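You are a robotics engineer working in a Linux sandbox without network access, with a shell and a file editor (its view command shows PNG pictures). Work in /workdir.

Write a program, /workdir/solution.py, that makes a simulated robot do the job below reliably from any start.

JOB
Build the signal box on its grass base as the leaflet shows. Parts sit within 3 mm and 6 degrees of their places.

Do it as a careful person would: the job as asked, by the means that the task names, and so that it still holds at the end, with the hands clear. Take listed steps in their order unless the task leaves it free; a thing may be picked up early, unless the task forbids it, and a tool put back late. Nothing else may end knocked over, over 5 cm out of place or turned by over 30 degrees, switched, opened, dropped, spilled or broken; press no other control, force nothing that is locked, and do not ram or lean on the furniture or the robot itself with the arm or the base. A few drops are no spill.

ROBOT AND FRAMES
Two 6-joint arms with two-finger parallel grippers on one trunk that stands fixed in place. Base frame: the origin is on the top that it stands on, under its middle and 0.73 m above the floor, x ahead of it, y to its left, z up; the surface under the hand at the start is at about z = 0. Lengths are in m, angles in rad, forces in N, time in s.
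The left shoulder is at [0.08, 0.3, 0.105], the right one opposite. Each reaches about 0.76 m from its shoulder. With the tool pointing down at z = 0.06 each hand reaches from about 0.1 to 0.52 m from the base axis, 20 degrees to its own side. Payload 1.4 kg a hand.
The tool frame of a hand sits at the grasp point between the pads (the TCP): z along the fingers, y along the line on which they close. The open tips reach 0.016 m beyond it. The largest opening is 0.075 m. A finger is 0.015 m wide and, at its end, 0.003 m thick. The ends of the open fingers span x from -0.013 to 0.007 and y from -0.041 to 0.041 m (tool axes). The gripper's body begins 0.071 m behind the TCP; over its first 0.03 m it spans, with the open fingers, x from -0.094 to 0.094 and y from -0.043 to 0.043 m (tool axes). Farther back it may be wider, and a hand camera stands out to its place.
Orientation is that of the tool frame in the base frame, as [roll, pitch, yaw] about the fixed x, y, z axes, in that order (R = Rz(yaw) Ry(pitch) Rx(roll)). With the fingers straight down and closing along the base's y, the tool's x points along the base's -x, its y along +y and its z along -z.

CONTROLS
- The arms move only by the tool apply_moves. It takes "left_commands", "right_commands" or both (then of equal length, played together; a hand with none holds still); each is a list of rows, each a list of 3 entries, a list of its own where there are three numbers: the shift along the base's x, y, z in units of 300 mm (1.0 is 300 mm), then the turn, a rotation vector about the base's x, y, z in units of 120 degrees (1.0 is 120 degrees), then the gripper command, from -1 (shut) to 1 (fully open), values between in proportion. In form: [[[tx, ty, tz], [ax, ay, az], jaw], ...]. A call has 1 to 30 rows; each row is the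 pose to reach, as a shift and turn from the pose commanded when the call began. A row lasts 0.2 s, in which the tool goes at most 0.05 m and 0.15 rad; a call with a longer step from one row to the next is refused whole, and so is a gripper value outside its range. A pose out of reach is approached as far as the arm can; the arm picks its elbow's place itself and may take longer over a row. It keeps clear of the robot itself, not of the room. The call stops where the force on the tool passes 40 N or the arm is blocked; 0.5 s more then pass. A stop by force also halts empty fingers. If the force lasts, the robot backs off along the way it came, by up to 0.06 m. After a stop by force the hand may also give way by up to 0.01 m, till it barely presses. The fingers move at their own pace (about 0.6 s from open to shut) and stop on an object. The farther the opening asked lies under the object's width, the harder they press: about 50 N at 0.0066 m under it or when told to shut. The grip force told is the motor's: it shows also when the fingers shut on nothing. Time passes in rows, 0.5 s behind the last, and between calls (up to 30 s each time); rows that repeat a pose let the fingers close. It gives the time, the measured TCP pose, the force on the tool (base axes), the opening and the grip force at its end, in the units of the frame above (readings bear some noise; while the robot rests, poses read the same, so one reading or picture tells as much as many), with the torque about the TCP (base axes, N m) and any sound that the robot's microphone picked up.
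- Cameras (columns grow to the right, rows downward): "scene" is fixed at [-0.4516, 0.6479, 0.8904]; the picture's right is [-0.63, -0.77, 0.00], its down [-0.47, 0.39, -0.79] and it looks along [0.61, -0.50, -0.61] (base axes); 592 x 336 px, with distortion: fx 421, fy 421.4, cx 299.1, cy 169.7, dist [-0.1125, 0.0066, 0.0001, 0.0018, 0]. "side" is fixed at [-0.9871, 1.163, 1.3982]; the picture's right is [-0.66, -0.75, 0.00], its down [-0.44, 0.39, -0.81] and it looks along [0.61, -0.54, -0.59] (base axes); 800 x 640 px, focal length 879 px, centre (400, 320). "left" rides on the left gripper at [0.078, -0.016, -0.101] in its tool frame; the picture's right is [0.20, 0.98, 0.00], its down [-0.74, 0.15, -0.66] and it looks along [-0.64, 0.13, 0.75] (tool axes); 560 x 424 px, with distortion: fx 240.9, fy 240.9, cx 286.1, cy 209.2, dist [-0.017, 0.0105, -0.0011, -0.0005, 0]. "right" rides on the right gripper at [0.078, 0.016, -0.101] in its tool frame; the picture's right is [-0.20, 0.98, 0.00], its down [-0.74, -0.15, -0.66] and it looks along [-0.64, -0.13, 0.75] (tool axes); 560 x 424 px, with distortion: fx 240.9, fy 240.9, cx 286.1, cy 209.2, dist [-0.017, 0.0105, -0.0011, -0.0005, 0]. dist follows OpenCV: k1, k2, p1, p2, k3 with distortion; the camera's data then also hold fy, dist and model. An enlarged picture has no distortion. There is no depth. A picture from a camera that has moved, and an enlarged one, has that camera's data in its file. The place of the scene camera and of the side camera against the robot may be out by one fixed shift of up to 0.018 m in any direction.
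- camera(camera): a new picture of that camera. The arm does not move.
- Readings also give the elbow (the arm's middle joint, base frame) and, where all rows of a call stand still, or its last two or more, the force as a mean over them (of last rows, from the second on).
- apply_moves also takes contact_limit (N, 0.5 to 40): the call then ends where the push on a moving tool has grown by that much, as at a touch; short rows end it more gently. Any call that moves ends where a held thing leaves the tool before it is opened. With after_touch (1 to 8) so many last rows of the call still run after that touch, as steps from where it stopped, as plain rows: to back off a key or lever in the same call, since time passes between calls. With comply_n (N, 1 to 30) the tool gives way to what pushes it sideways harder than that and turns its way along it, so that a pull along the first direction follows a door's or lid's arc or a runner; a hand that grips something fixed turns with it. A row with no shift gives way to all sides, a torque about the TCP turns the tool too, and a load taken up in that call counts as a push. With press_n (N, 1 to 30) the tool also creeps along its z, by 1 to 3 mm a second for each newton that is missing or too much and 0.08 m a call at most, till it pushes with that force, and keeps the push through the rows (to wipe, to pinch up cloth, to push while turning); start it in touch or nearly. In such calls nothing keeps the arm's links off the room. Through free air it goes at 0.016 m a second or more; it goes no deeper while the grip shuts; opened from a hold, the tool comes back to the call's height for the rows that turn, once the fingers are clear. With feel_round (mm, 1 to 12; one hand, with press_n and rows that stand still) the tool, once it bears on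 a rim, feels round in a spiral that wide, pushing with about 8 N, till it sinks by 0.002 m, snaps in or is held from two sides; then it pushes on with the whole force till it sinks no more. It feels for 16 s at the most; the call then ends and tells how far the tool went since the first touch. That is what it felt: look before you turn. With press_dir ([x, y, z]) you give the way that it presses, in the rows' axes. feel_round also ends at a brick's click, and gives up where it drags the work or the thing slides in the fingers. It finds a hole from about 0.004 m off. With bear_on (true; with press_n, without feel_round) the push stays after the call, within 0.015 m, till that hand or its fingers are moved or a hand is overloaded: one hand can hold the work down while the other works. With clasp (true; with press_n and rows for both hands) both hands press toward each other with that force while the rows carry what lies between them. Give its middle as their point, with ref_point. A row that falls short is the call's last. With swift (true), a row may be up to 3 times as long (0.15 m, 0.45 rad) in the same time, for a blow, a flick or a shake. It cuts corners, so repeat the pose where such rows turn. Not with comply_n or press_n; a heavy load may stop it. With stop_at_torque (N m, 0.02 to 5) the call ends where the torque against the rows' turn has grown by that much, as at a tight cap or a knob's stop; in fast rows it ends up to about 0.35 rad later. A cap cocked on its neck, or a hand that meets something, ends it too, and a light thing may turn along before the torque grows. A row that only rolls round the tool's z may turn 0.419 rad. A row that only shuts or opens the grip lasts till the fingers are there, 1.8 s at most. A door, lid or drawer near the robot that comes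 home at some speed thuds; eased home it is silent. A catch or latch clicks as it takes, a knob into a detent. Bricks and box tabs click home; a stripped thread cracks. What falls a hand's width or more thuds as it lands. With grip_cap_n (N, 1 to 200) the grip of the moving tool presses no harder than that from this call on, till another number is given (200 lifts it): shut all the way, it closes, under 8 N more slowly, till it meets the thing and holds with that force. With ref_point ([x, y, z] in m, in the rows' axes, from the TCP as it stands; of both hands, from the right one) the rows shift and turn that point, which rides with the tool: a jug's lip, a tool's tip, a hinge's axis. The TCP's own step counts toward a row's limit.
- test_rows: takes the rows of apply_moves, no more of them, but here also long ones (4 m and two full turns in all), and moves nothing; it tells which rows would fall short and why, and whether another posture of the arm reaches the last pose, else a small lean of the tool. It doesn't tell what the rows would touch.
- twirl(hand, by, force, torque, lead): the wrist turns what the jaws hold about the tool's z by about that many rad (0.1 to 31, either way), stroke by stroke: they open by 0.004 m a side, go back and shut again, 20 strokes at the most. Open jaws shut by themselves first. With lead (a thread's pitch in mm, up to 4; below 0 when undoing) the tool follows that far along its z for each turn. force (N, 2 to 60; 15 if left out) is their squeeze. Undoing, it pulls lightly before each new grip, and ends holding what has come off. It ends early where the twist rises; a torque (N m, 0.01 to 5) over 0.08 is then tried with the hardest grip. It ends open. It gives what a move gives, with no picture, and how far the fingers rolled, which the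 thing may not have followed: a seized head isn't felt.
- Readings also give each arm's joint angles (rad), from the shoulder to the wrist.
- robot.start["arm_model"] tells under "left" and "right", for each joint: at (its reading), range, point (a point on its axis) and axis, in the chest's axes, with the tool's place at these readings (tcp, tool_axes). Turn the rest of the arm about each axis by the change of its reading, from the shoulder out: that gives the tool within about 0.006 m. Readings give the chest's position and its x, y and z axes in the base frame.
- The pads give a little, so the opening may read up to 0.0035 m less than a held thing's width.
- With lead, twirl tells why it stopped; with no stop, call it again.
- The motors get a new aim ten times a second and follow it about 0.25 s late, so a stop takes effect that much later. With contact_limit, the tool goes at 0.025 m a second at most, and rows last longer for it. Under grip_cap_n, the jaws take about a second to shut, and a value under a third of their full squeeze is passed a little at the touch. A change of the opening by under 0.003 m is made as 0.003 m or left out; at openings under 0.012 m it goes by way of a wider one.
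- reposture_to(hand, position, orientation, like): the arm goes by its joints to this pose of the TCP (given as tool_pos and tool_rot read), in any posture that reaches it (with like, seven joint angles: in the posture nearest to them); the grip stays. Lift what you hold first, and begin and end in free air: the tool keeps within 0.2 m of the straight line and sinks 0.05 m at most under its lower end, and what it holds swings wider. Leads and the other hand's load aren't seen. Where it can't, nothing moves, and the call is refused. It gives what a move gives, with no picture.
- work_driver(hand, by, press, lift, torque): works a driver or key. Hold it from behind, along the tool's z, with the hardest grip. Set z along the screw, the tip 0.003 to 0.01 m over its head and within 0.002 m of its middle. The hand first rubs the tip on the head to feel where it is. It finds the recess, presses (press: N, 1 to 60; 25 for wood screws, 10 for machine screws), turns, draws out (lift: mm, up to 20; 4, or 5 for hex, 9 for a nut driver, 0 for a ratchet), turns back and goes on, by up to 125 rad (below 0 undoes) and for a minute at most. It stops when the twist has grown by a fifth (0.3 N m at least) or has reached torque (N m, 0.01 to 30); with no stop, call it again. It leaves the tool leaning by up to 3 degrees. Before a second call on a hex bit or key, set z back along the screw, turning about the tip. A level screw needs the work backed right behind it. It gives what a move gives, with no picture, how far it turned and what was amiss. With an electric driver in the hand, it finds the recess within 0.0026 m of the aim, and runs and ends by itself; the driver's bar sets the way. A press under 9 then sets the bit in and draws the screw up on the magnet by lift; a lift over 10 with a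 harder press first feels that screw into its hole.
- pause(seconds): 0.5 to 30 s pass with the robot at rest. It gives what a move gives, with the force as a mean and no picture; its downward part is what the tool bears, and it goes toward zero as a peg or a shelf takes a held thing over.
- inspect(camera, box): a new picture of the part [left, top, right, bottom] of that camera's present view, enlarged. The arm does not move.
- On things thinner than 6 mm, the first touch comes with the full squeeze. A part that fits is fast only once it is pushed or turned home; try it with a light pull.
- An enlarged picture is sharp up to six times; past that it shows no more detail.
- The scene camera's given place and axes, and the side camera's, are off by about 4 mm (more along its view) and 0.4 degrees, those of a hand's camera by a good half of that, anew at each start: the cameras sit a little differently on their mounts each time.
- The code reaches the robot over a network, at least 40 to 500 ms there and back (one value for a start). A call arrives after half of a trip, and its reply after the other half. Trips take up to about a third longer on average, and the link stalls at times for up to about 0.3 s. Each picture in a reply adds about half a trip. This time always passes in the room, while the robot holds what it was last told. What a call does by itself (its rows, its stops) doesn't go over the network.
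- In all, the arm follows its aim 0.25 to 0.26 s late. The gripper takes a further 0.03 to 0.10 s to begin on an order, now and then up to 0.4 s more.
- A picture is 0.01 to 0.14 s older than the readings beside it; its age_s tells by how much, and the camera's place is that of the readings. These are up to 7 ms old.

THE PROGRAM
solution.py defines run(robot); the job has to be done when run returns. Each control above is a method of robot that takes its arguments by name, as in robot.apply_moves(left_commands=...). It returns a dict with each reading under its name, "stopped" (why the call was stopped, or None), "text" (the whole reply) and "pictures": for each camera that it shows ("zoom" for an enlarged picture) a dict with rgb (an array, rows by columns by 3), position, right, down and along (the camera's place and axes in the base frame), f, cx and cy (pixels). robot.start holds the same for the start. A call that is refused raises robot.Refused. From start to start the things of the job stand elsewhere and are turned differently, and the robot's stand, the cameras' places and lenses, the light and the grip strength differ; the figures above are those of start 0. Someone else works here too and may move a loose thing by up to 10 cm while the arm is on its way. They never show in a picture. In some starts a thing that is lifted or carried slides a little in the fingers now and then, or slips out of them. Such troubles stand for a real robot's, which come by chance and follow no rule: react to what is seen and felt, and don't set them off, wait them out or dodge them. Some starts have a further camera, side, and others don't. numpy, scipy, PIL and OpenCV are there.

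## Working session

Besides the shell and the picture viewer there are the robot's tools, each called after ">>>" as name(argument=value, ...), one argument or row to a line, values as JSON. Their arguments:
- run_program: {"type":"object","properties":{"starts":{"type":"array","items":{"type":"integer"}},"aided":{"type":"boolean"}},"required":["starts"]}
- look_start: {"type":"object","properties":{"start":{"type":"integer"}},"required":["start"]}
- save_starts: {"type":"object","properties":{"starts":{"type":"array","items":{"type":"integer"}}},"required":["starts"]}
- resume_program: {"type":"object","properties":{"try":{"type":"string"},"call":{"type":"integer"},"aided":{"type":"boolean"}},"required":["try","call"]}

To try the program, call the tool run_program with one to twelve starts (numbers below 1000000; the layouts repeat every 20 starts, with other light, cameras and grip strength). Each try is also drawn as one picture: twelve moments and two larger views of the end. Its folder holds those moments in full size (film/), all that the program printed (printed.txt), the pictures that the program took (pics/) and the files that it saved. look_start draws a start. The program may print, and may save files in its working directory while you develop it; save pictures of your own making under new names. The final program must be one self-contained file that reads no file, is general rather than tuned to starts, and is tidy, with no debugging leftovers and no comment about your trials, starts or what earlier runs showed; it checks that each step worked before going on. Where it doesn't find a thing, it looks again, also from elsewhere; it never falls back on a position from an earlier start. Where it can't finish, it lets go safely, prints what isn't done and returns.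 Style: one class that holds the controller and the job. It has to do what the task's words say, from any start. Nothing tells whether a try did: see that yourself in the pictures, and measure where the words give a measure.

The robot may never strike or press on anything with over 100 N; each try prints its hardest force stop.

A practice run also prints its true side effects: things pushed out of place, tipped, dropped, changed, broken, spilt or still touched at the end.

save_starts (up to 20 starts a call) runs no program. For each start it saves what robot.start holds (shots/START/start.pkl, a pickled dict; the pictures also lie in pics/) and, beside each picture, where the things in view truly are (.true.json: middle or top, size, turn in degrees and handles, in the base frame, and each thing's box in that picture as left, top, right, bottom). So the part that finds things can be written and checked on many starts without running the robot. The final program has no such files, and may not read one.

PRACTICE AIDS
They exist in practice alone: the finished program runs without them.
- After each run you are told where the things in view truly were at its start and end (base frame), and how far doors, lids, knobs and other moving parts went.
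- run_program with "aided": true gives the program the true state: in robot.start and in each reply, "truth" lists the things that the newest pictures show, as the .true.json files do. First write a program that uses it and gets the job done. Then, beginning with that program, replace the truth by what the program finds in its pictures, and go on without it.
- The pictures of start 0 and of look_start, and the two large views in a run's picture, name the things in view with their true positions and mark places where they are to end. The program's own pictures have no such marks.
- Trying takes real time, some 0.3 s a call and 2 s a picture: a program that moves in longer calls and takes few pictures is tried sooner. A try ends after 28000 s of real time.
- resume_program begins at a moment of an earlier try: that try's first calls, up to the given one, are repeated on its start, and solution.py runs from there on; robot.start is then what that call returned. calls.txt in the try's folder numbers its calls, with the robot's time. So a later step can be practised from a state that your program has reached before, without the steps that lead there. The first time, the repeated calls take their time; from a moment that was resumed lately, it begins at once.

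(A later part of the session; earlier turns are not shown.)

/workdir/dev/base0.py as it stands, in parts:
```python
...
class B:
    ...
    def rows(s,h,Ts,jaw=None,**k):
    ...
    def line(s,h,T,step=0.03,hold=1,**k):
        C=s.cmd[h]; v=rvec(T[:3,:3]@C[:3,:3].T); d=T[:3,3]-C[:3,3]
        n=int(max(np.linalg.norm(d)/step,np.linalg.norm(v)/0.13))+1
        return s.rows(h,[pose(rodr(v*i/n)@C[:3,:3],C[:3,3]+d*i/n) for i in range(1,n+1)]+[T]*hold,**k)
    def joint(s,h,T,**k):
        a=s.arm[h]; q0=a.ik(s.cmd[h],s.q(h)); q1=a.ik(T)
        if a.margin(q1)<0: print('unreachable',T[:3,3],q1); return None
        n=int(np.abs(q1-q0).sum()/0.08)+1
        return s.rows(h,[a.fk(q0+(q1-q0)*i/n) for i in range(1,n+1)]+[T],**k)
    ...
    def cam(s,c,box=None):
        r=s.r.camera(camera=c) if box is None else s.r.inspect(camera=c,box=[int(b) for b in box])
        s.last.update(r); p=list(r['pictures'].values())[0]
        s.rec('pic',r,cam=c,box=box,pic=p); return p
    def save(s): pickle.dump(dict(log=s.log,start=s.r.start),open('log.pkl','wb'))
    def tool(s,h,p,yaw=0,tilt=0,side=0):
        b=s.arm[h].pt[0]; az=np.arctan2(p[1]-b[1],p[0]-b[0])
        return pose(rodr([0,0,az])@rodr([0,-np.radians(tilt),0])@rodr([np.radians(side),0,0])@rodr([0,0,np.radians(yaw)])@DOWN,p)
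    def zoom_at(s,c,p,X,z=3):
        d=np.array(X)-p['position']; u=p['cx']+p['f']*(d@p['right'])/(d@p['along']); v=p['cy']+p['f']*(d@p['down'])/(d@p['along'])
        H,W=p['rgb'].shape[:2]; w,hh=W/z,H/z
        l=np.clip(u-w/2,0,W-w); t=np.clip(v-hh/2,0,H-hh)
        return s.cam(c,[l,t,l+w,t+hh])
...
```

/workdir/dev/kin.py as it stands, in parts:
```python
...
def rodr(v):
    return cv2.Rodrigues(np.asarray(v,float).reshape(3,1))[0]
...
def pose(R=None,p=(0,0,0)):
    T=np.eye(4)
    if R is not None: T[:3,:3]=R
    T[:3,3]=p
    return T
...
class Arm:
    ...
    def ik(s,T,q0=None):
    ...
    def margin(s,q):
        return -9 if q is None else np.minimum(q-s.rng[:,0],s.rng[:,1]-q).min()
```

View /workdir/pics/m_basebo.png

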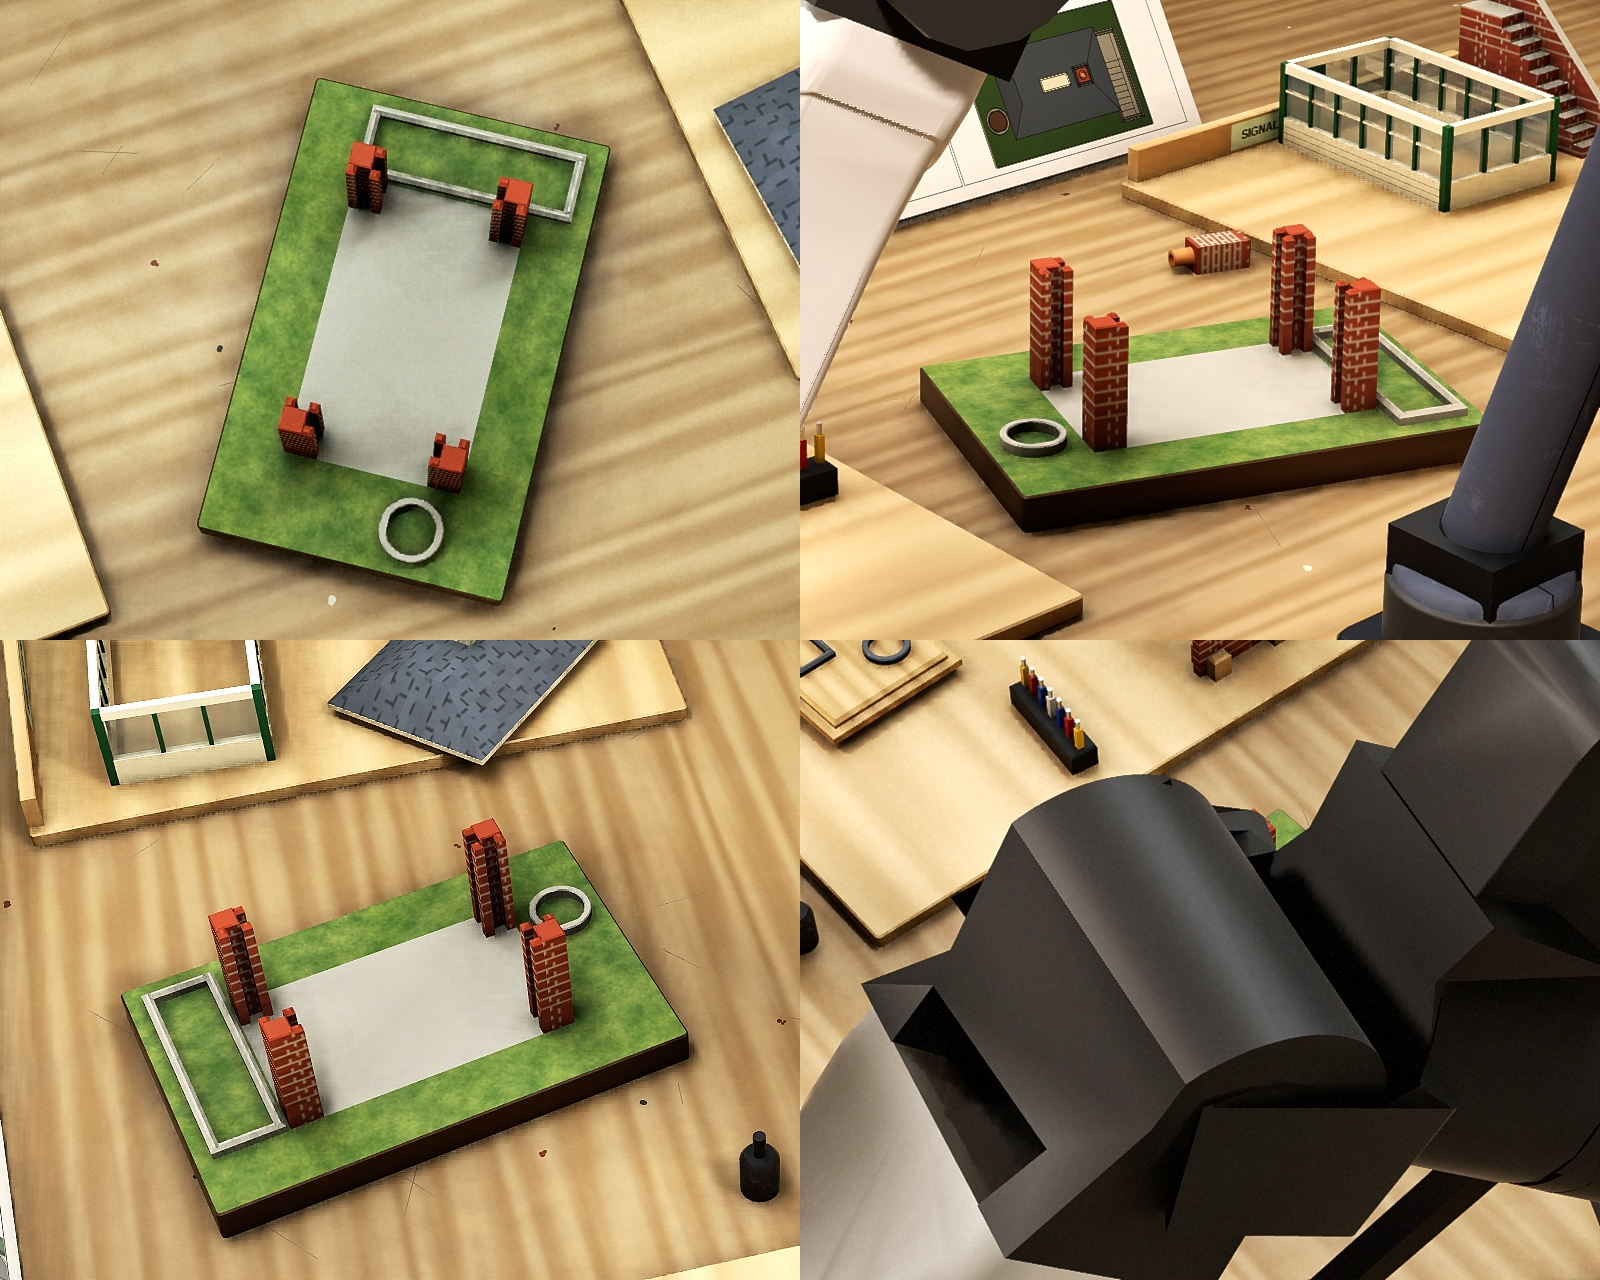

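View /workdir/pics/m_boardwa.png

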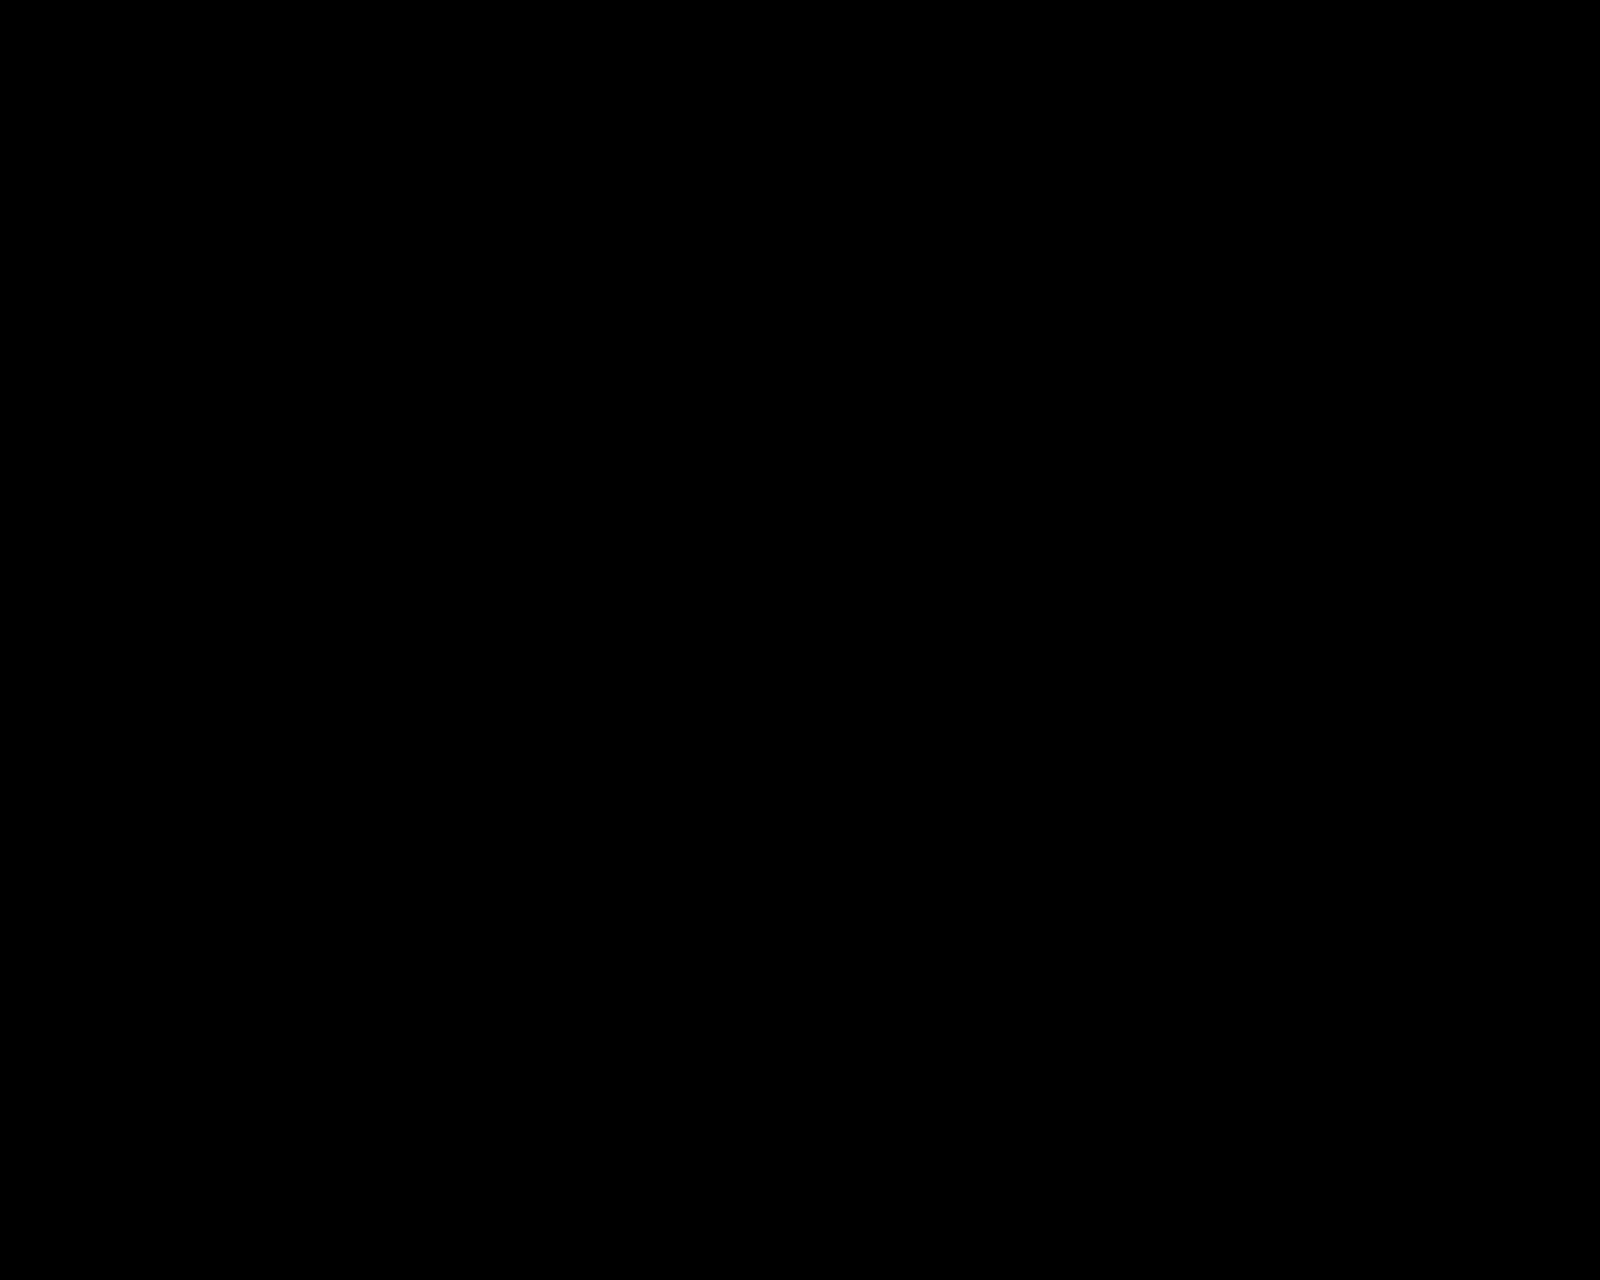

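View /workdir/pics/m_cabingl.png

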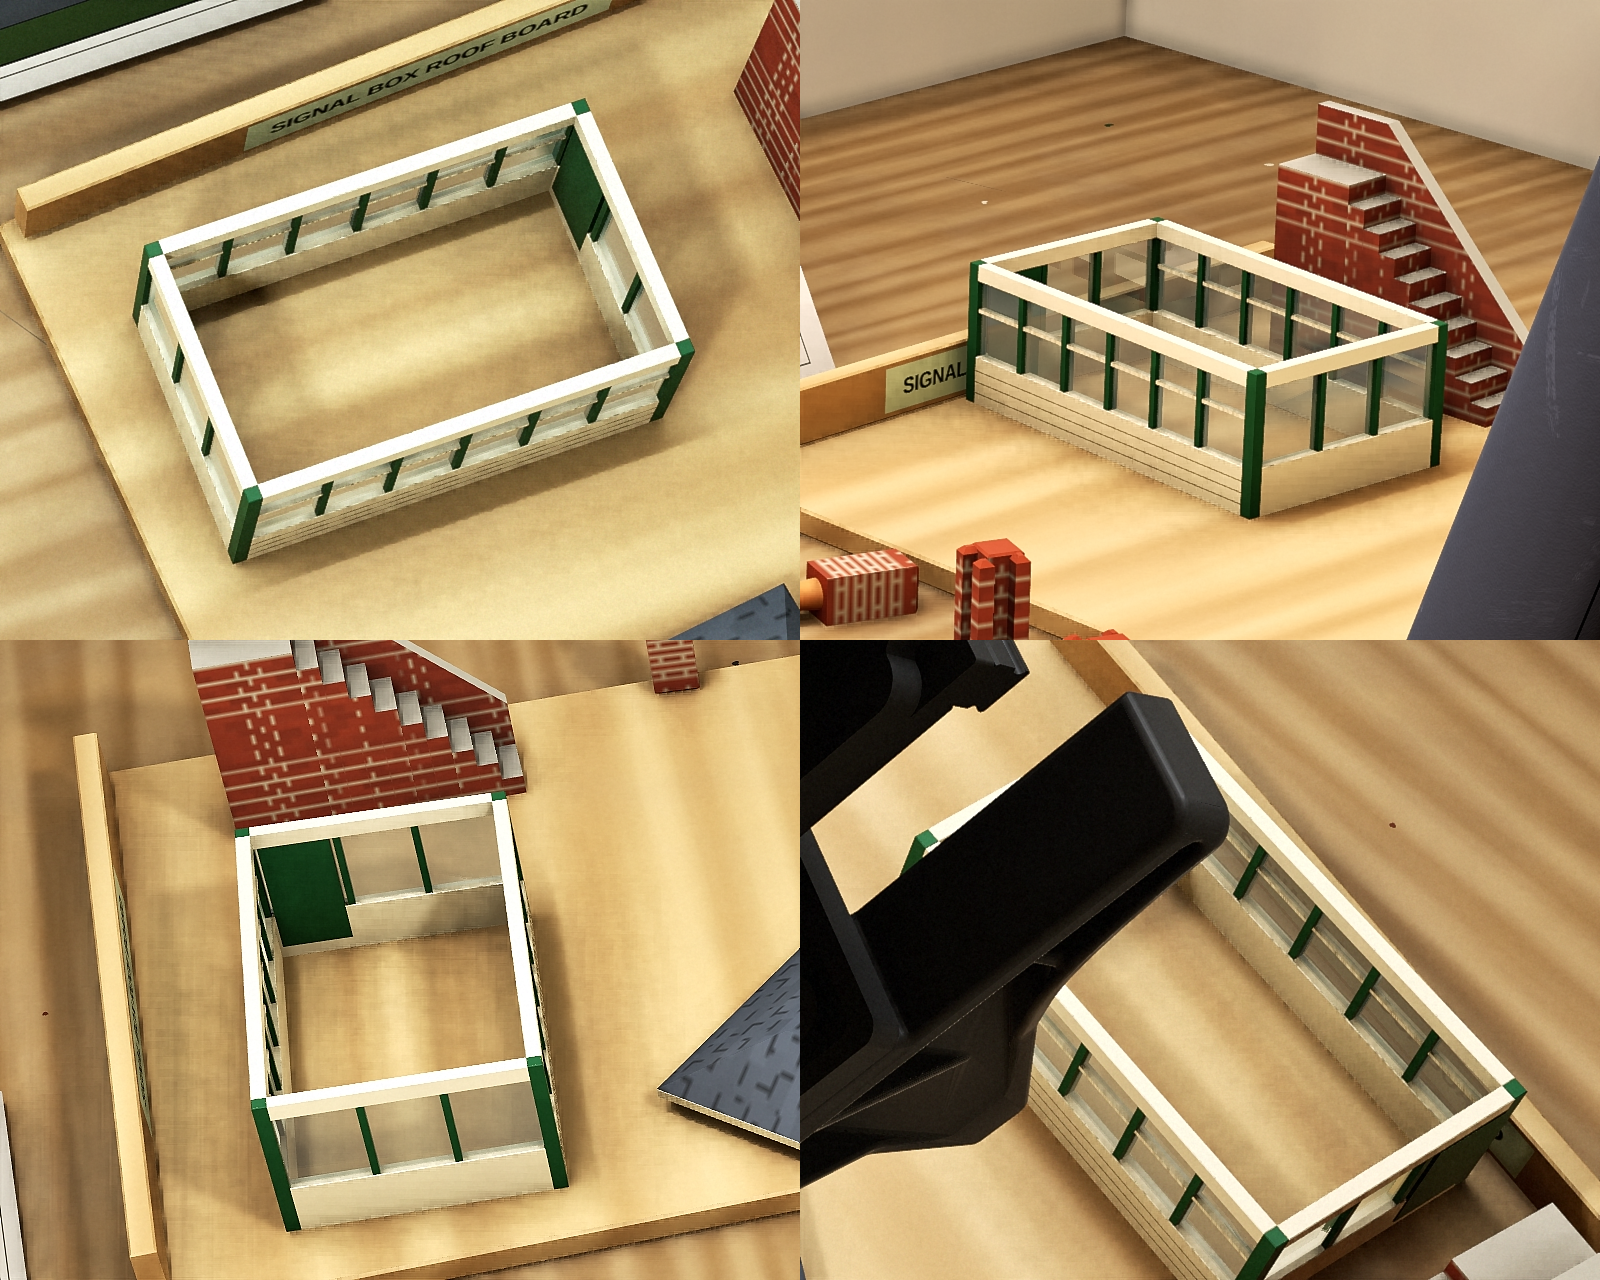

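View /workdir/pics/m_small.png

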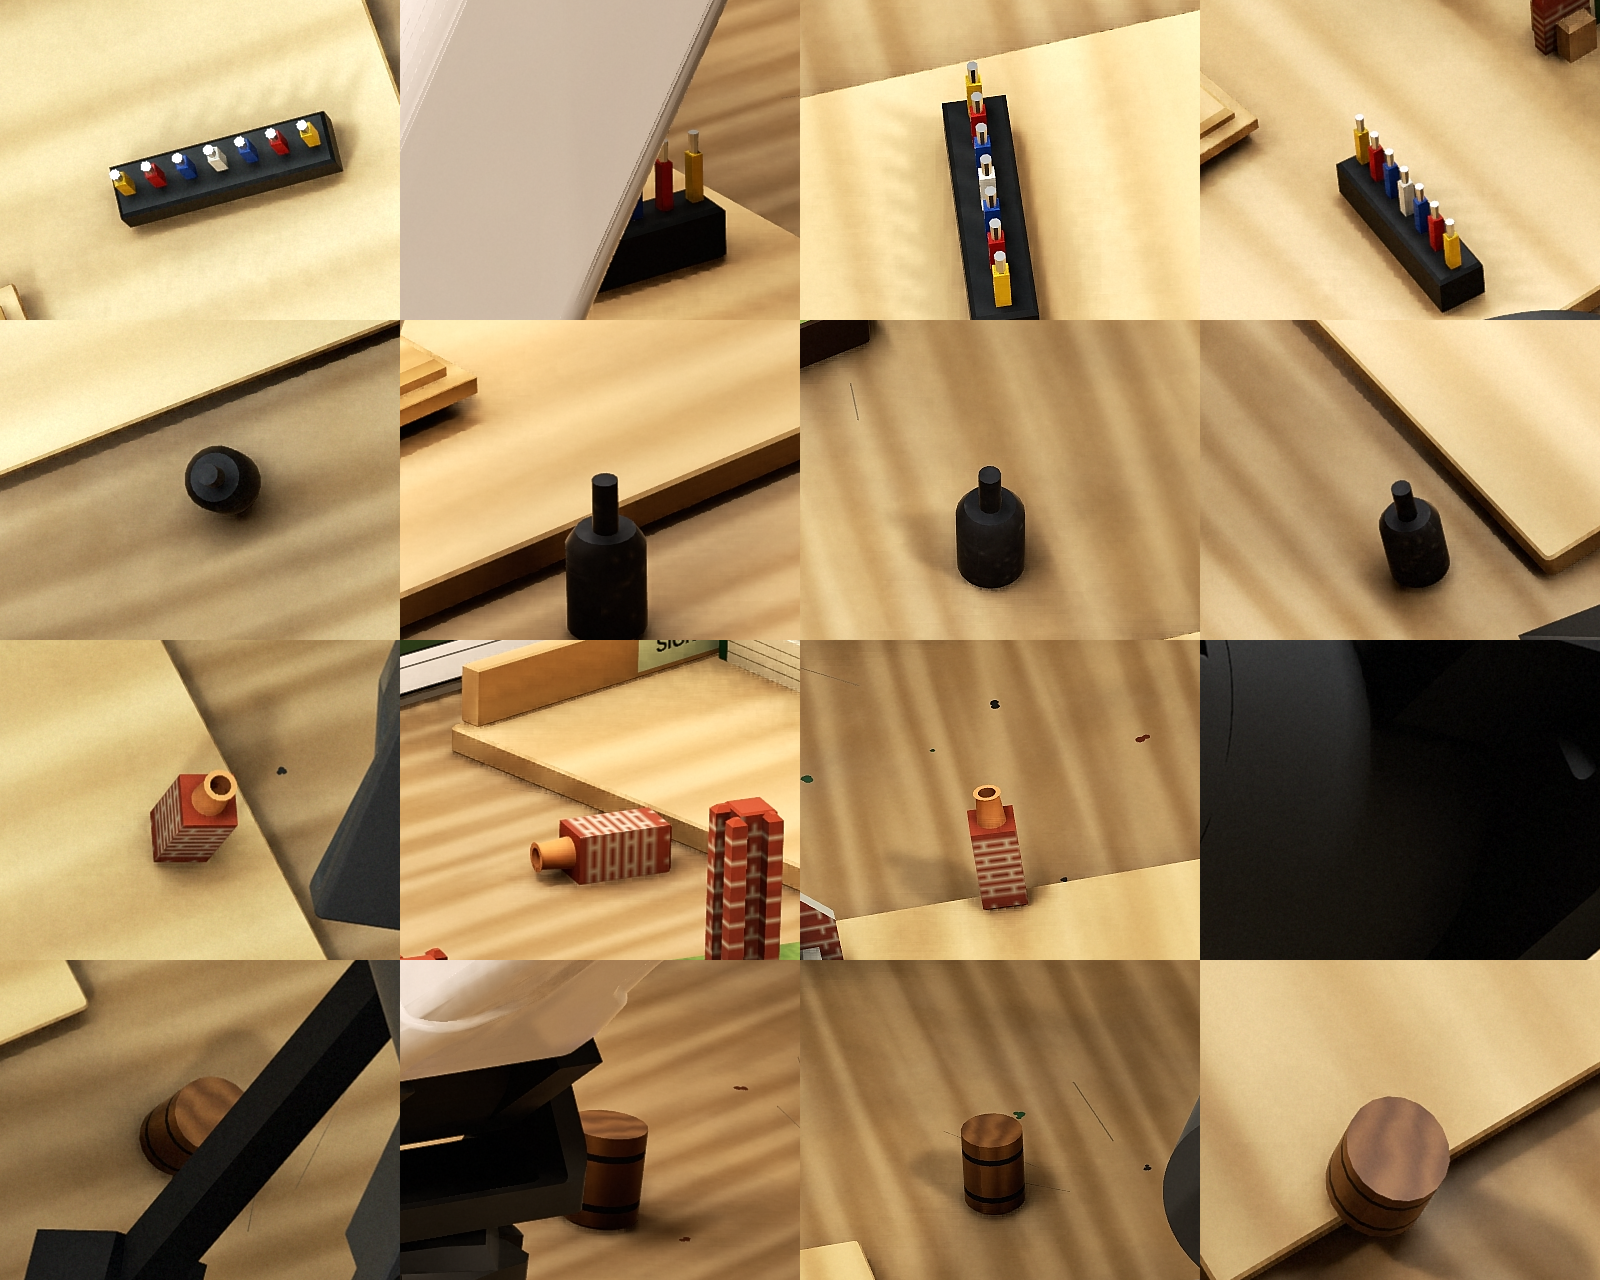

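View /workdir/pics/m_floorca.png

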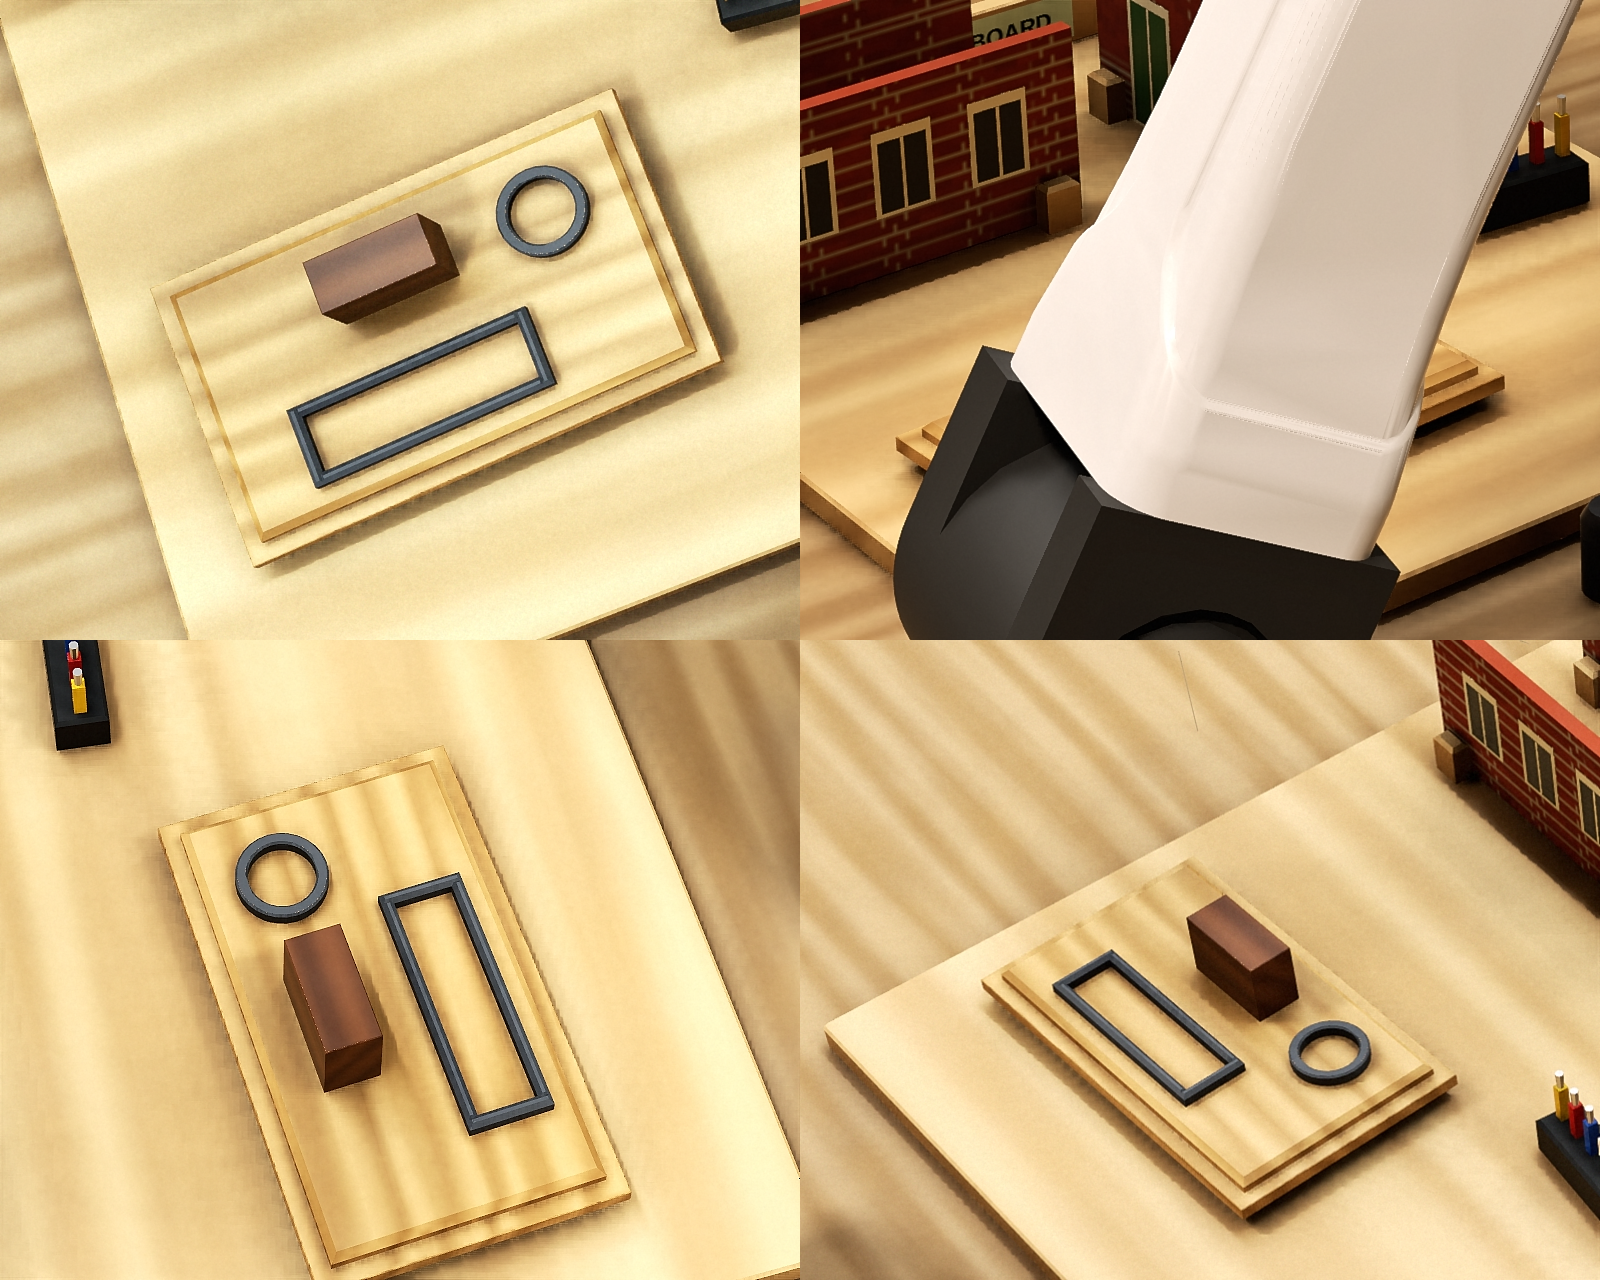

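View /workdir/pics/m_roofsl.png

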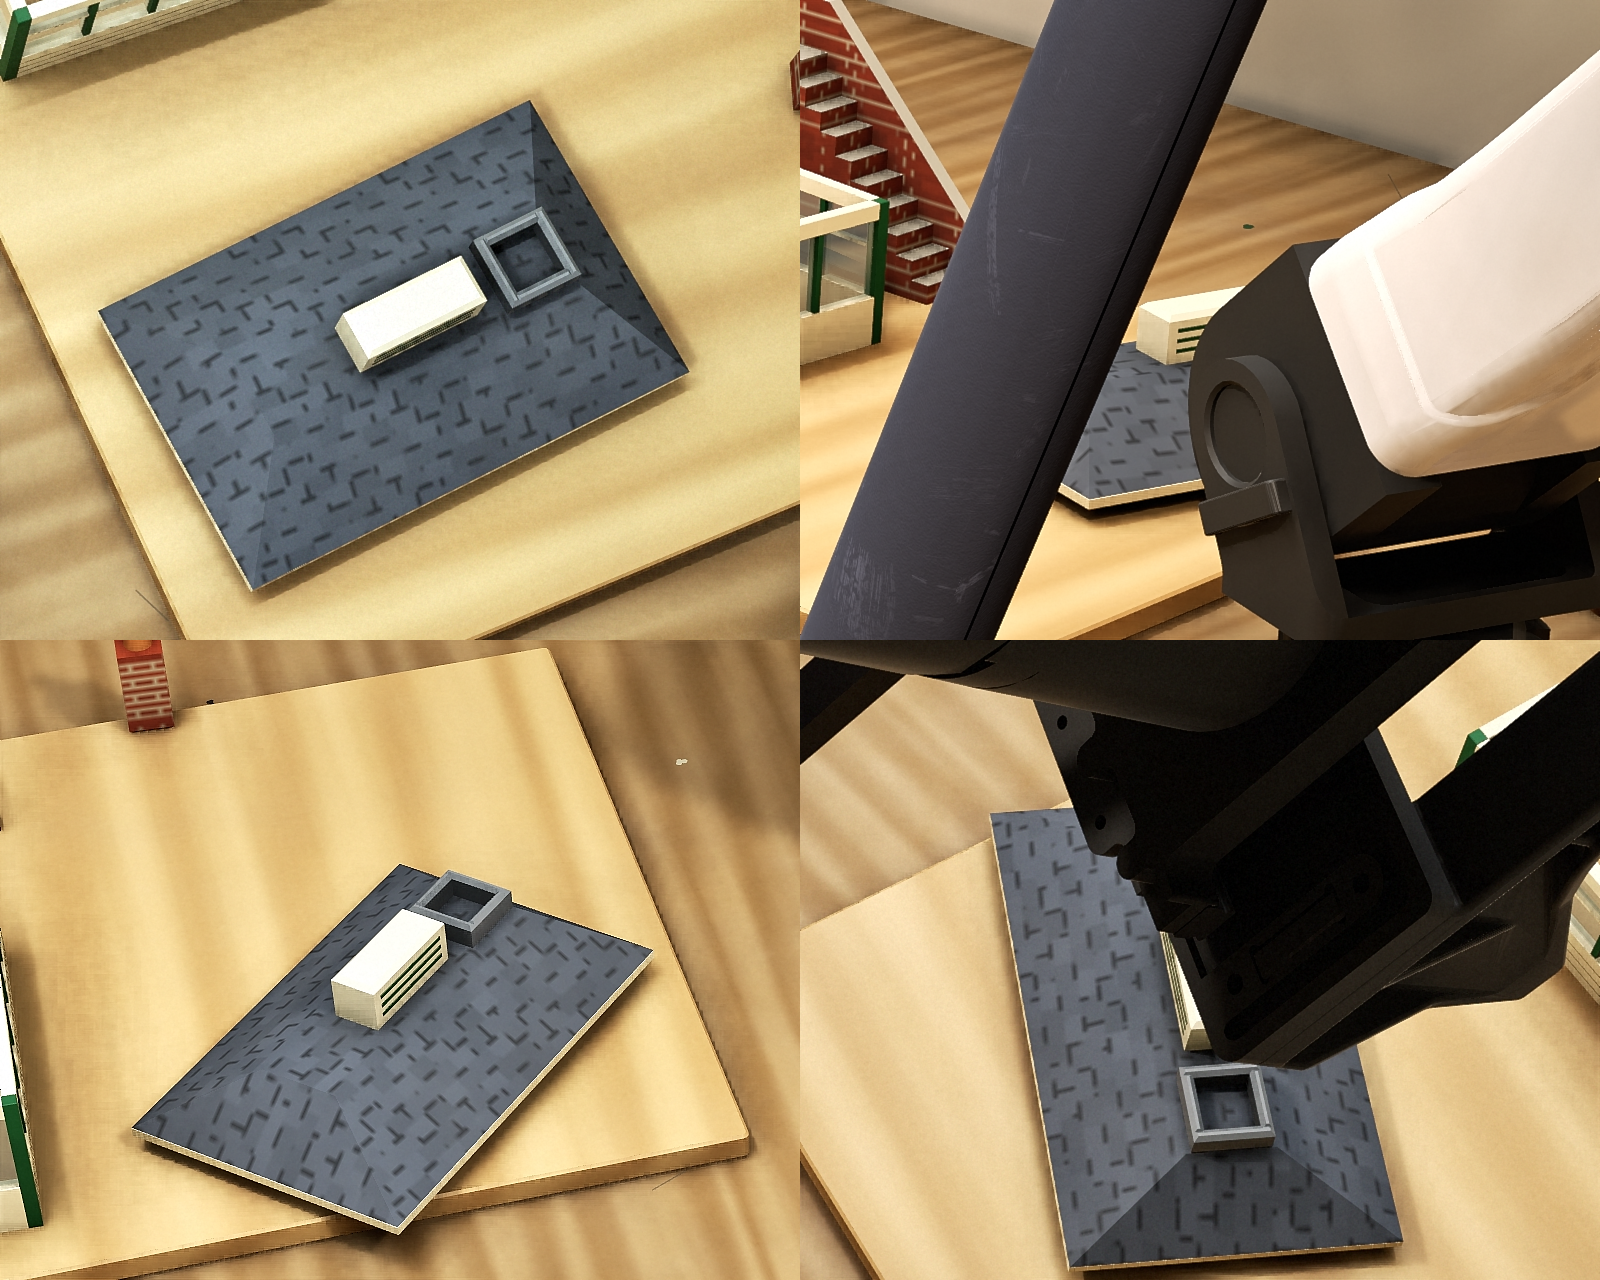

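View /workdir/pics/m_wallwi.png

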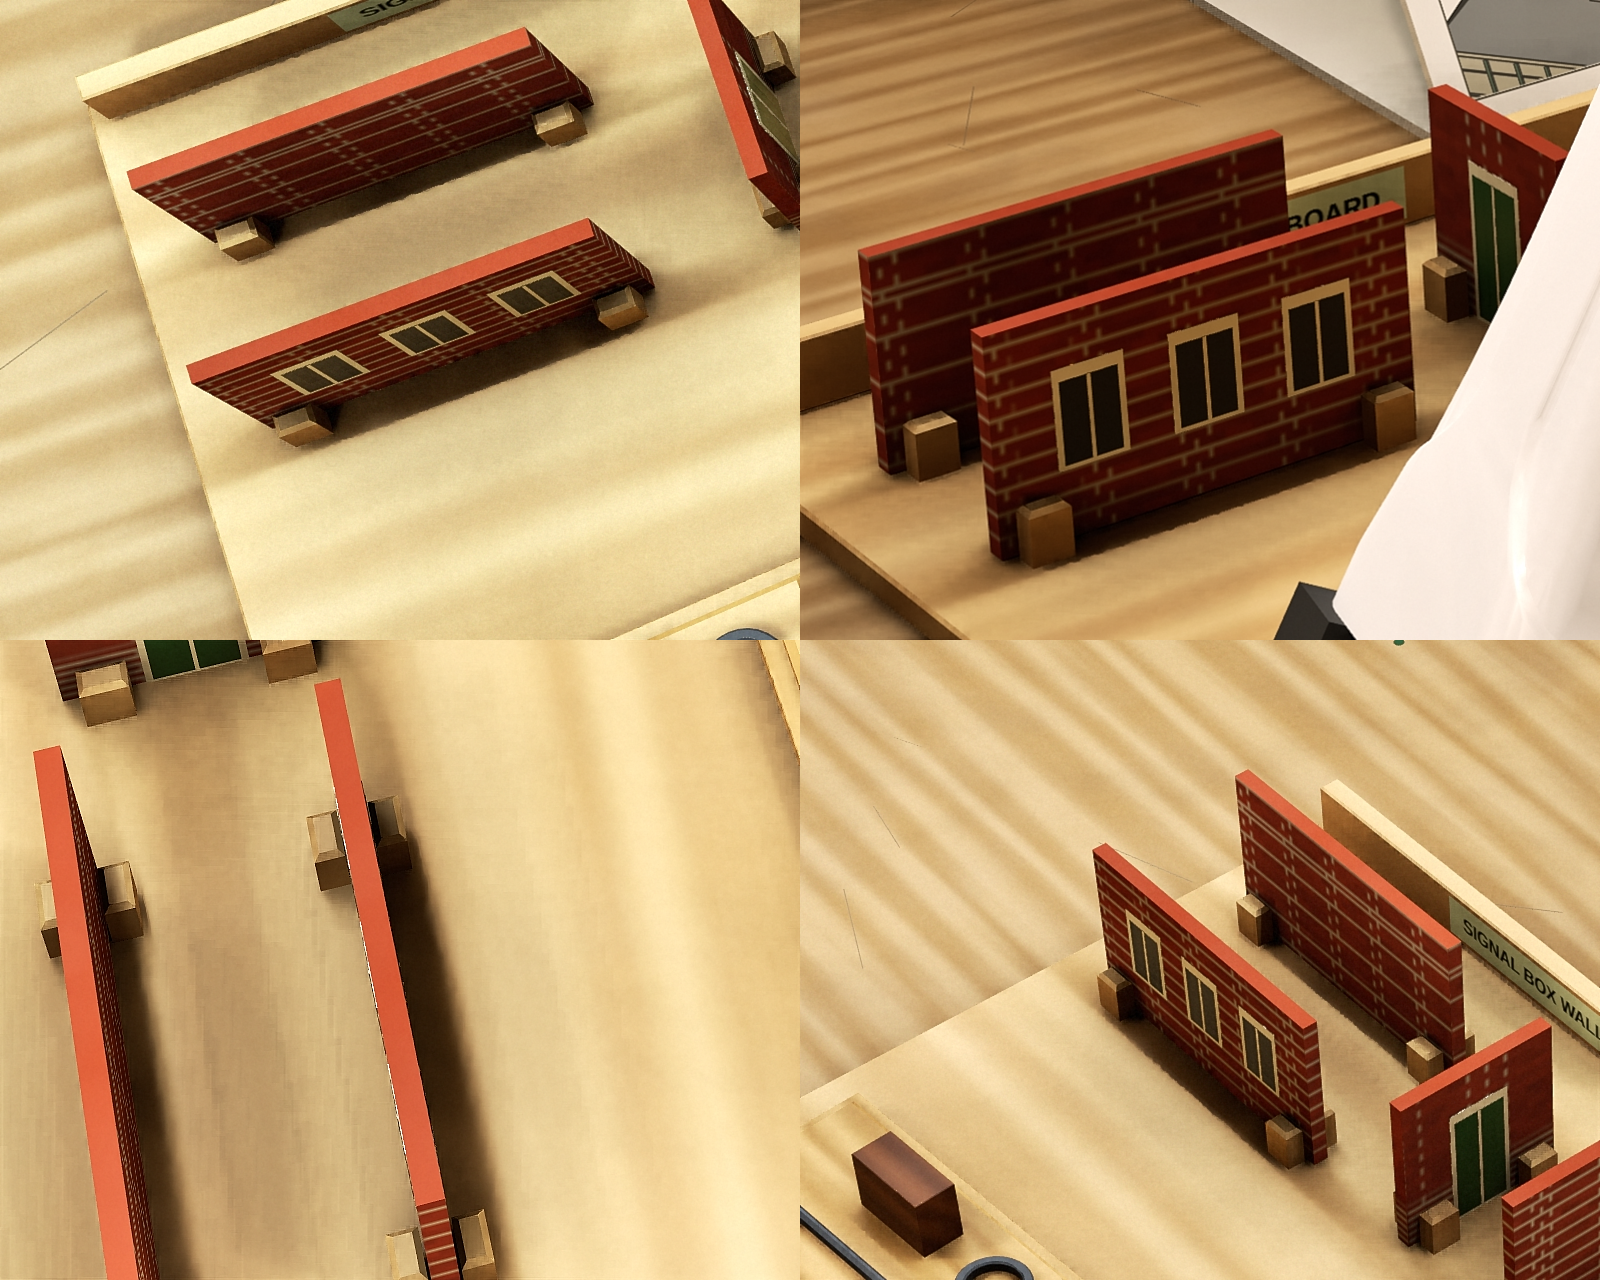

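View /workdir/pics/m_staircasebr.png

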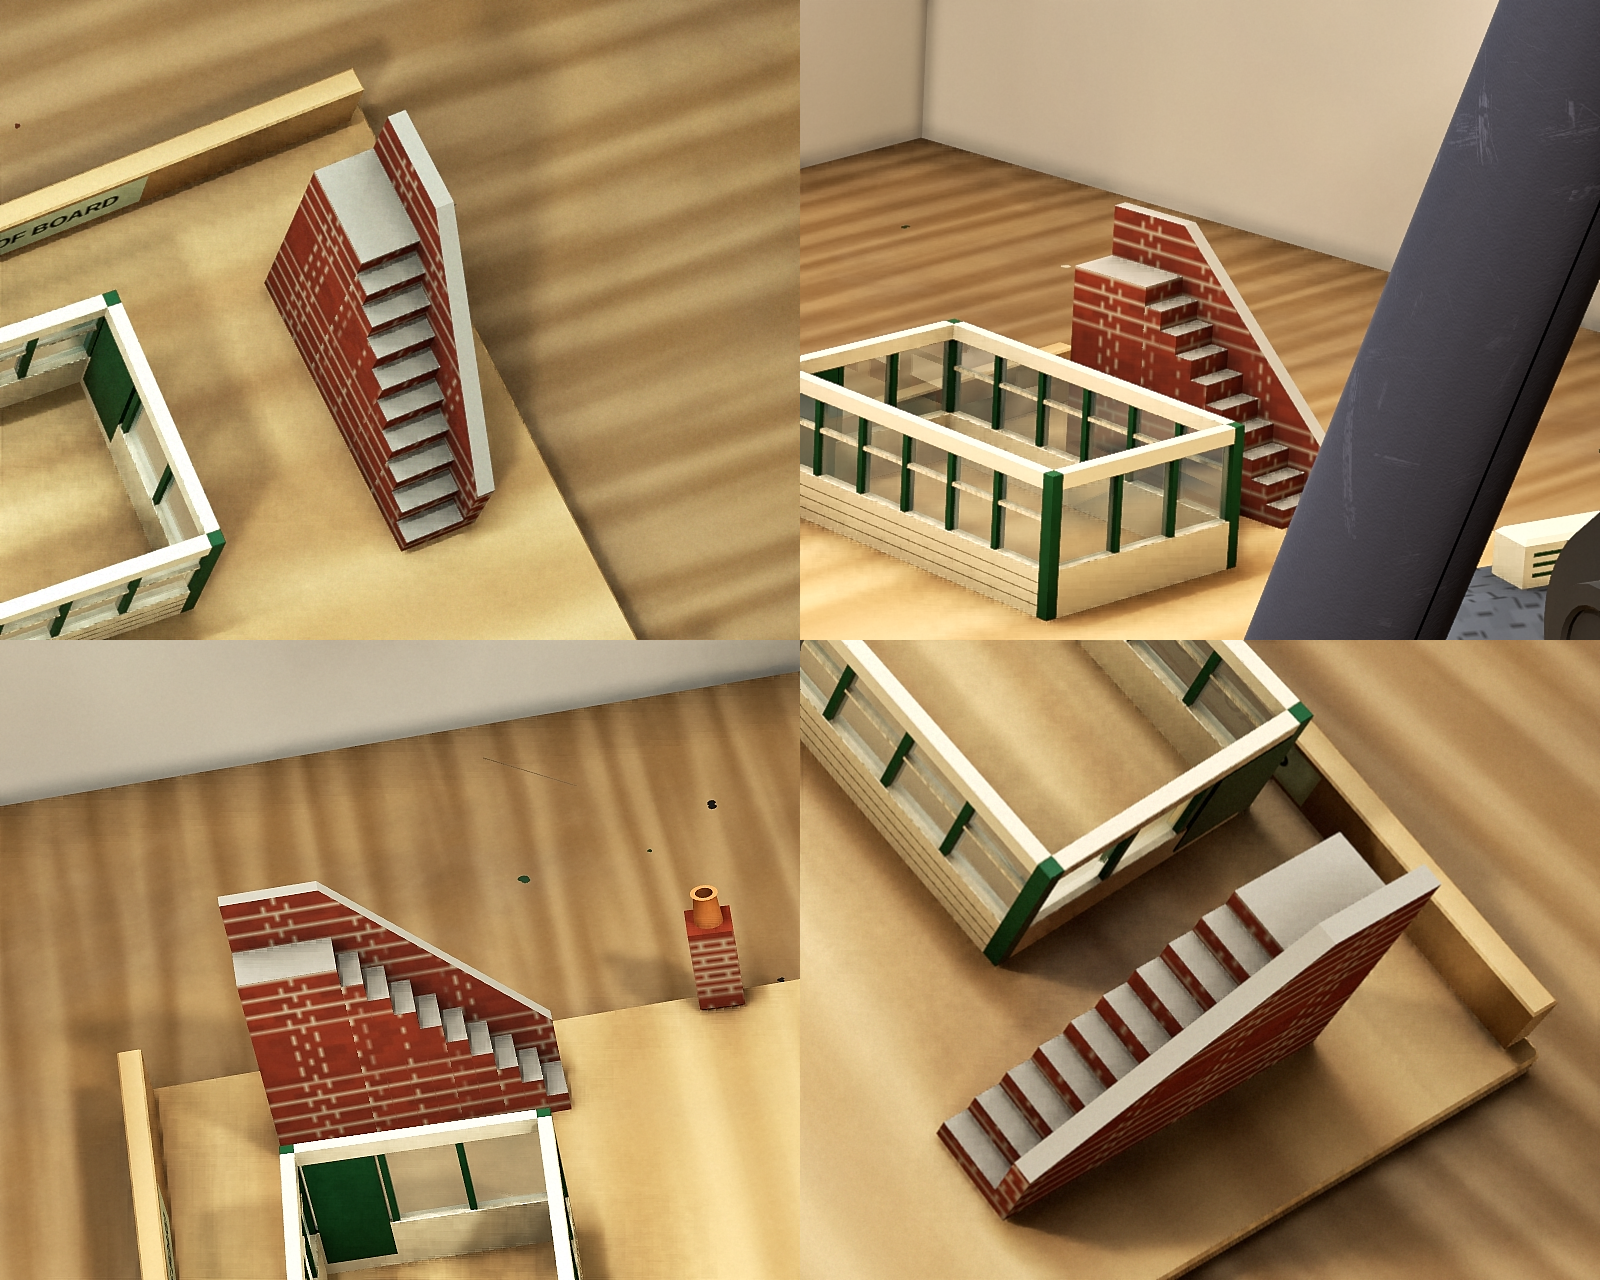

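```bash
cd /workdir/dev; cat > e3.py <<'E'
def run(robot):
    s=B(robot); ps=robot.start['pictures']['side']
    T={t['name']:t for t in robot.start['truth']}; bc=np.array(T['signal box base']['centre'])
    c=ps['position']
    s.line('right',s.tool('right',[0.36,-0.3,0.2],tilt=25)); s.joint('right',s.tool('right',[0.3,-0.45,0.22],tilt=25))
    s.line('left',s.tool('left',[0.36,0.3,0.2],tilt=25))
    h='left'
    # gripper seen square-on
    p=np.array([0.33,0.02,0.22])
    for name,k in (('y',1),('x',0)):
        best=None
        for ang in range(0,360,10):
          for sg in (1,-1):
            v=(c-p)/np.linalg.norm(c-p); e=np.cross(v,[0,0,1]); e/=np.linalg.norm(e); z=rodr(v*np.radians(ang))@e
            R=np.c_[np.cross(sg*v,z),sg*v,z] if k==1 else np.c_[sg*v,np.cross(z,sg*v),z]
            m=s.arm[h].margin(s.arm[h].ik(pose(R,p)))
            if z[2]<-0.3 and (best is None or m>best[0]): best=(m,R)
        print(name,best[0])
        s.joint(h,pose(best[1],p)); s.zoom_at('side',ps,p-0.1*best[1][:,2],2.6); s.log[-1]['name']='grip'+name
        s.zoom_at('side',ps,p-0.04*best[1][:,2],6); s.log[-1]['name']='gripz'+name
    for h in ('left','right'):
        s.joint(h,s.tool(h,[0.3,0.3 if h=='left' else -0.3,0.2],tilt=20))
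        s.line(h,s.tool(h,[0.2,0.5 if h=='left' else -0.45,0.12],tilt=0))
        for jaw in (1,0.3,-0.3,-0.85,-1):
            s.rows(h,[s.cmd[h]]*2,jaw=jaw); s.cam(h); s.log[-1]['name']='jaw'; s.cam(h,[146,100,426,312]); s.log[-1]['name']='jawz'
        s.rows(h,[s.cmd[h]]*2,jaw=1)
        s.line(h,s.tool(h,[0.3,0.3 if h=='left' else -0.3,0.2],tilt=20))
        rng=np.random.default_rng(1); k=0
        while k<14:
            R=s.tool(h,bc,yaw=rng.uniform(-115,115),tilt=rng.uniform(0,45),side=rng.uniform(-25,25))[:3,:3]
            d=R@np.array([-0.3,0,0.95]); pc=bc-d*rng.uniform(0.19,0.27)
            Tt=pose(R,pc-R@[0.078,0,-0.101])
            if Tt[2,3]<0.125 or pc[2]<0.15 or s.arm[h].margin(s.arm[h].ik(Tt))<0.05: continue
            k+=1; s.joint(h,Tt); p=s.cam(h); s.log[-1]['name']='base'
            if k<7: s.zoom_at(h,p,bc,2); s.log[-1]['name']='basez'
        s.joint(h,s.tool(h,[0.3,0.45 if h=='left' else -0.45,0.22],tilt=25))
    s.save()
E
cat kin.py base0.py e3.py > ../solution.py
```

```text
(no output)
```

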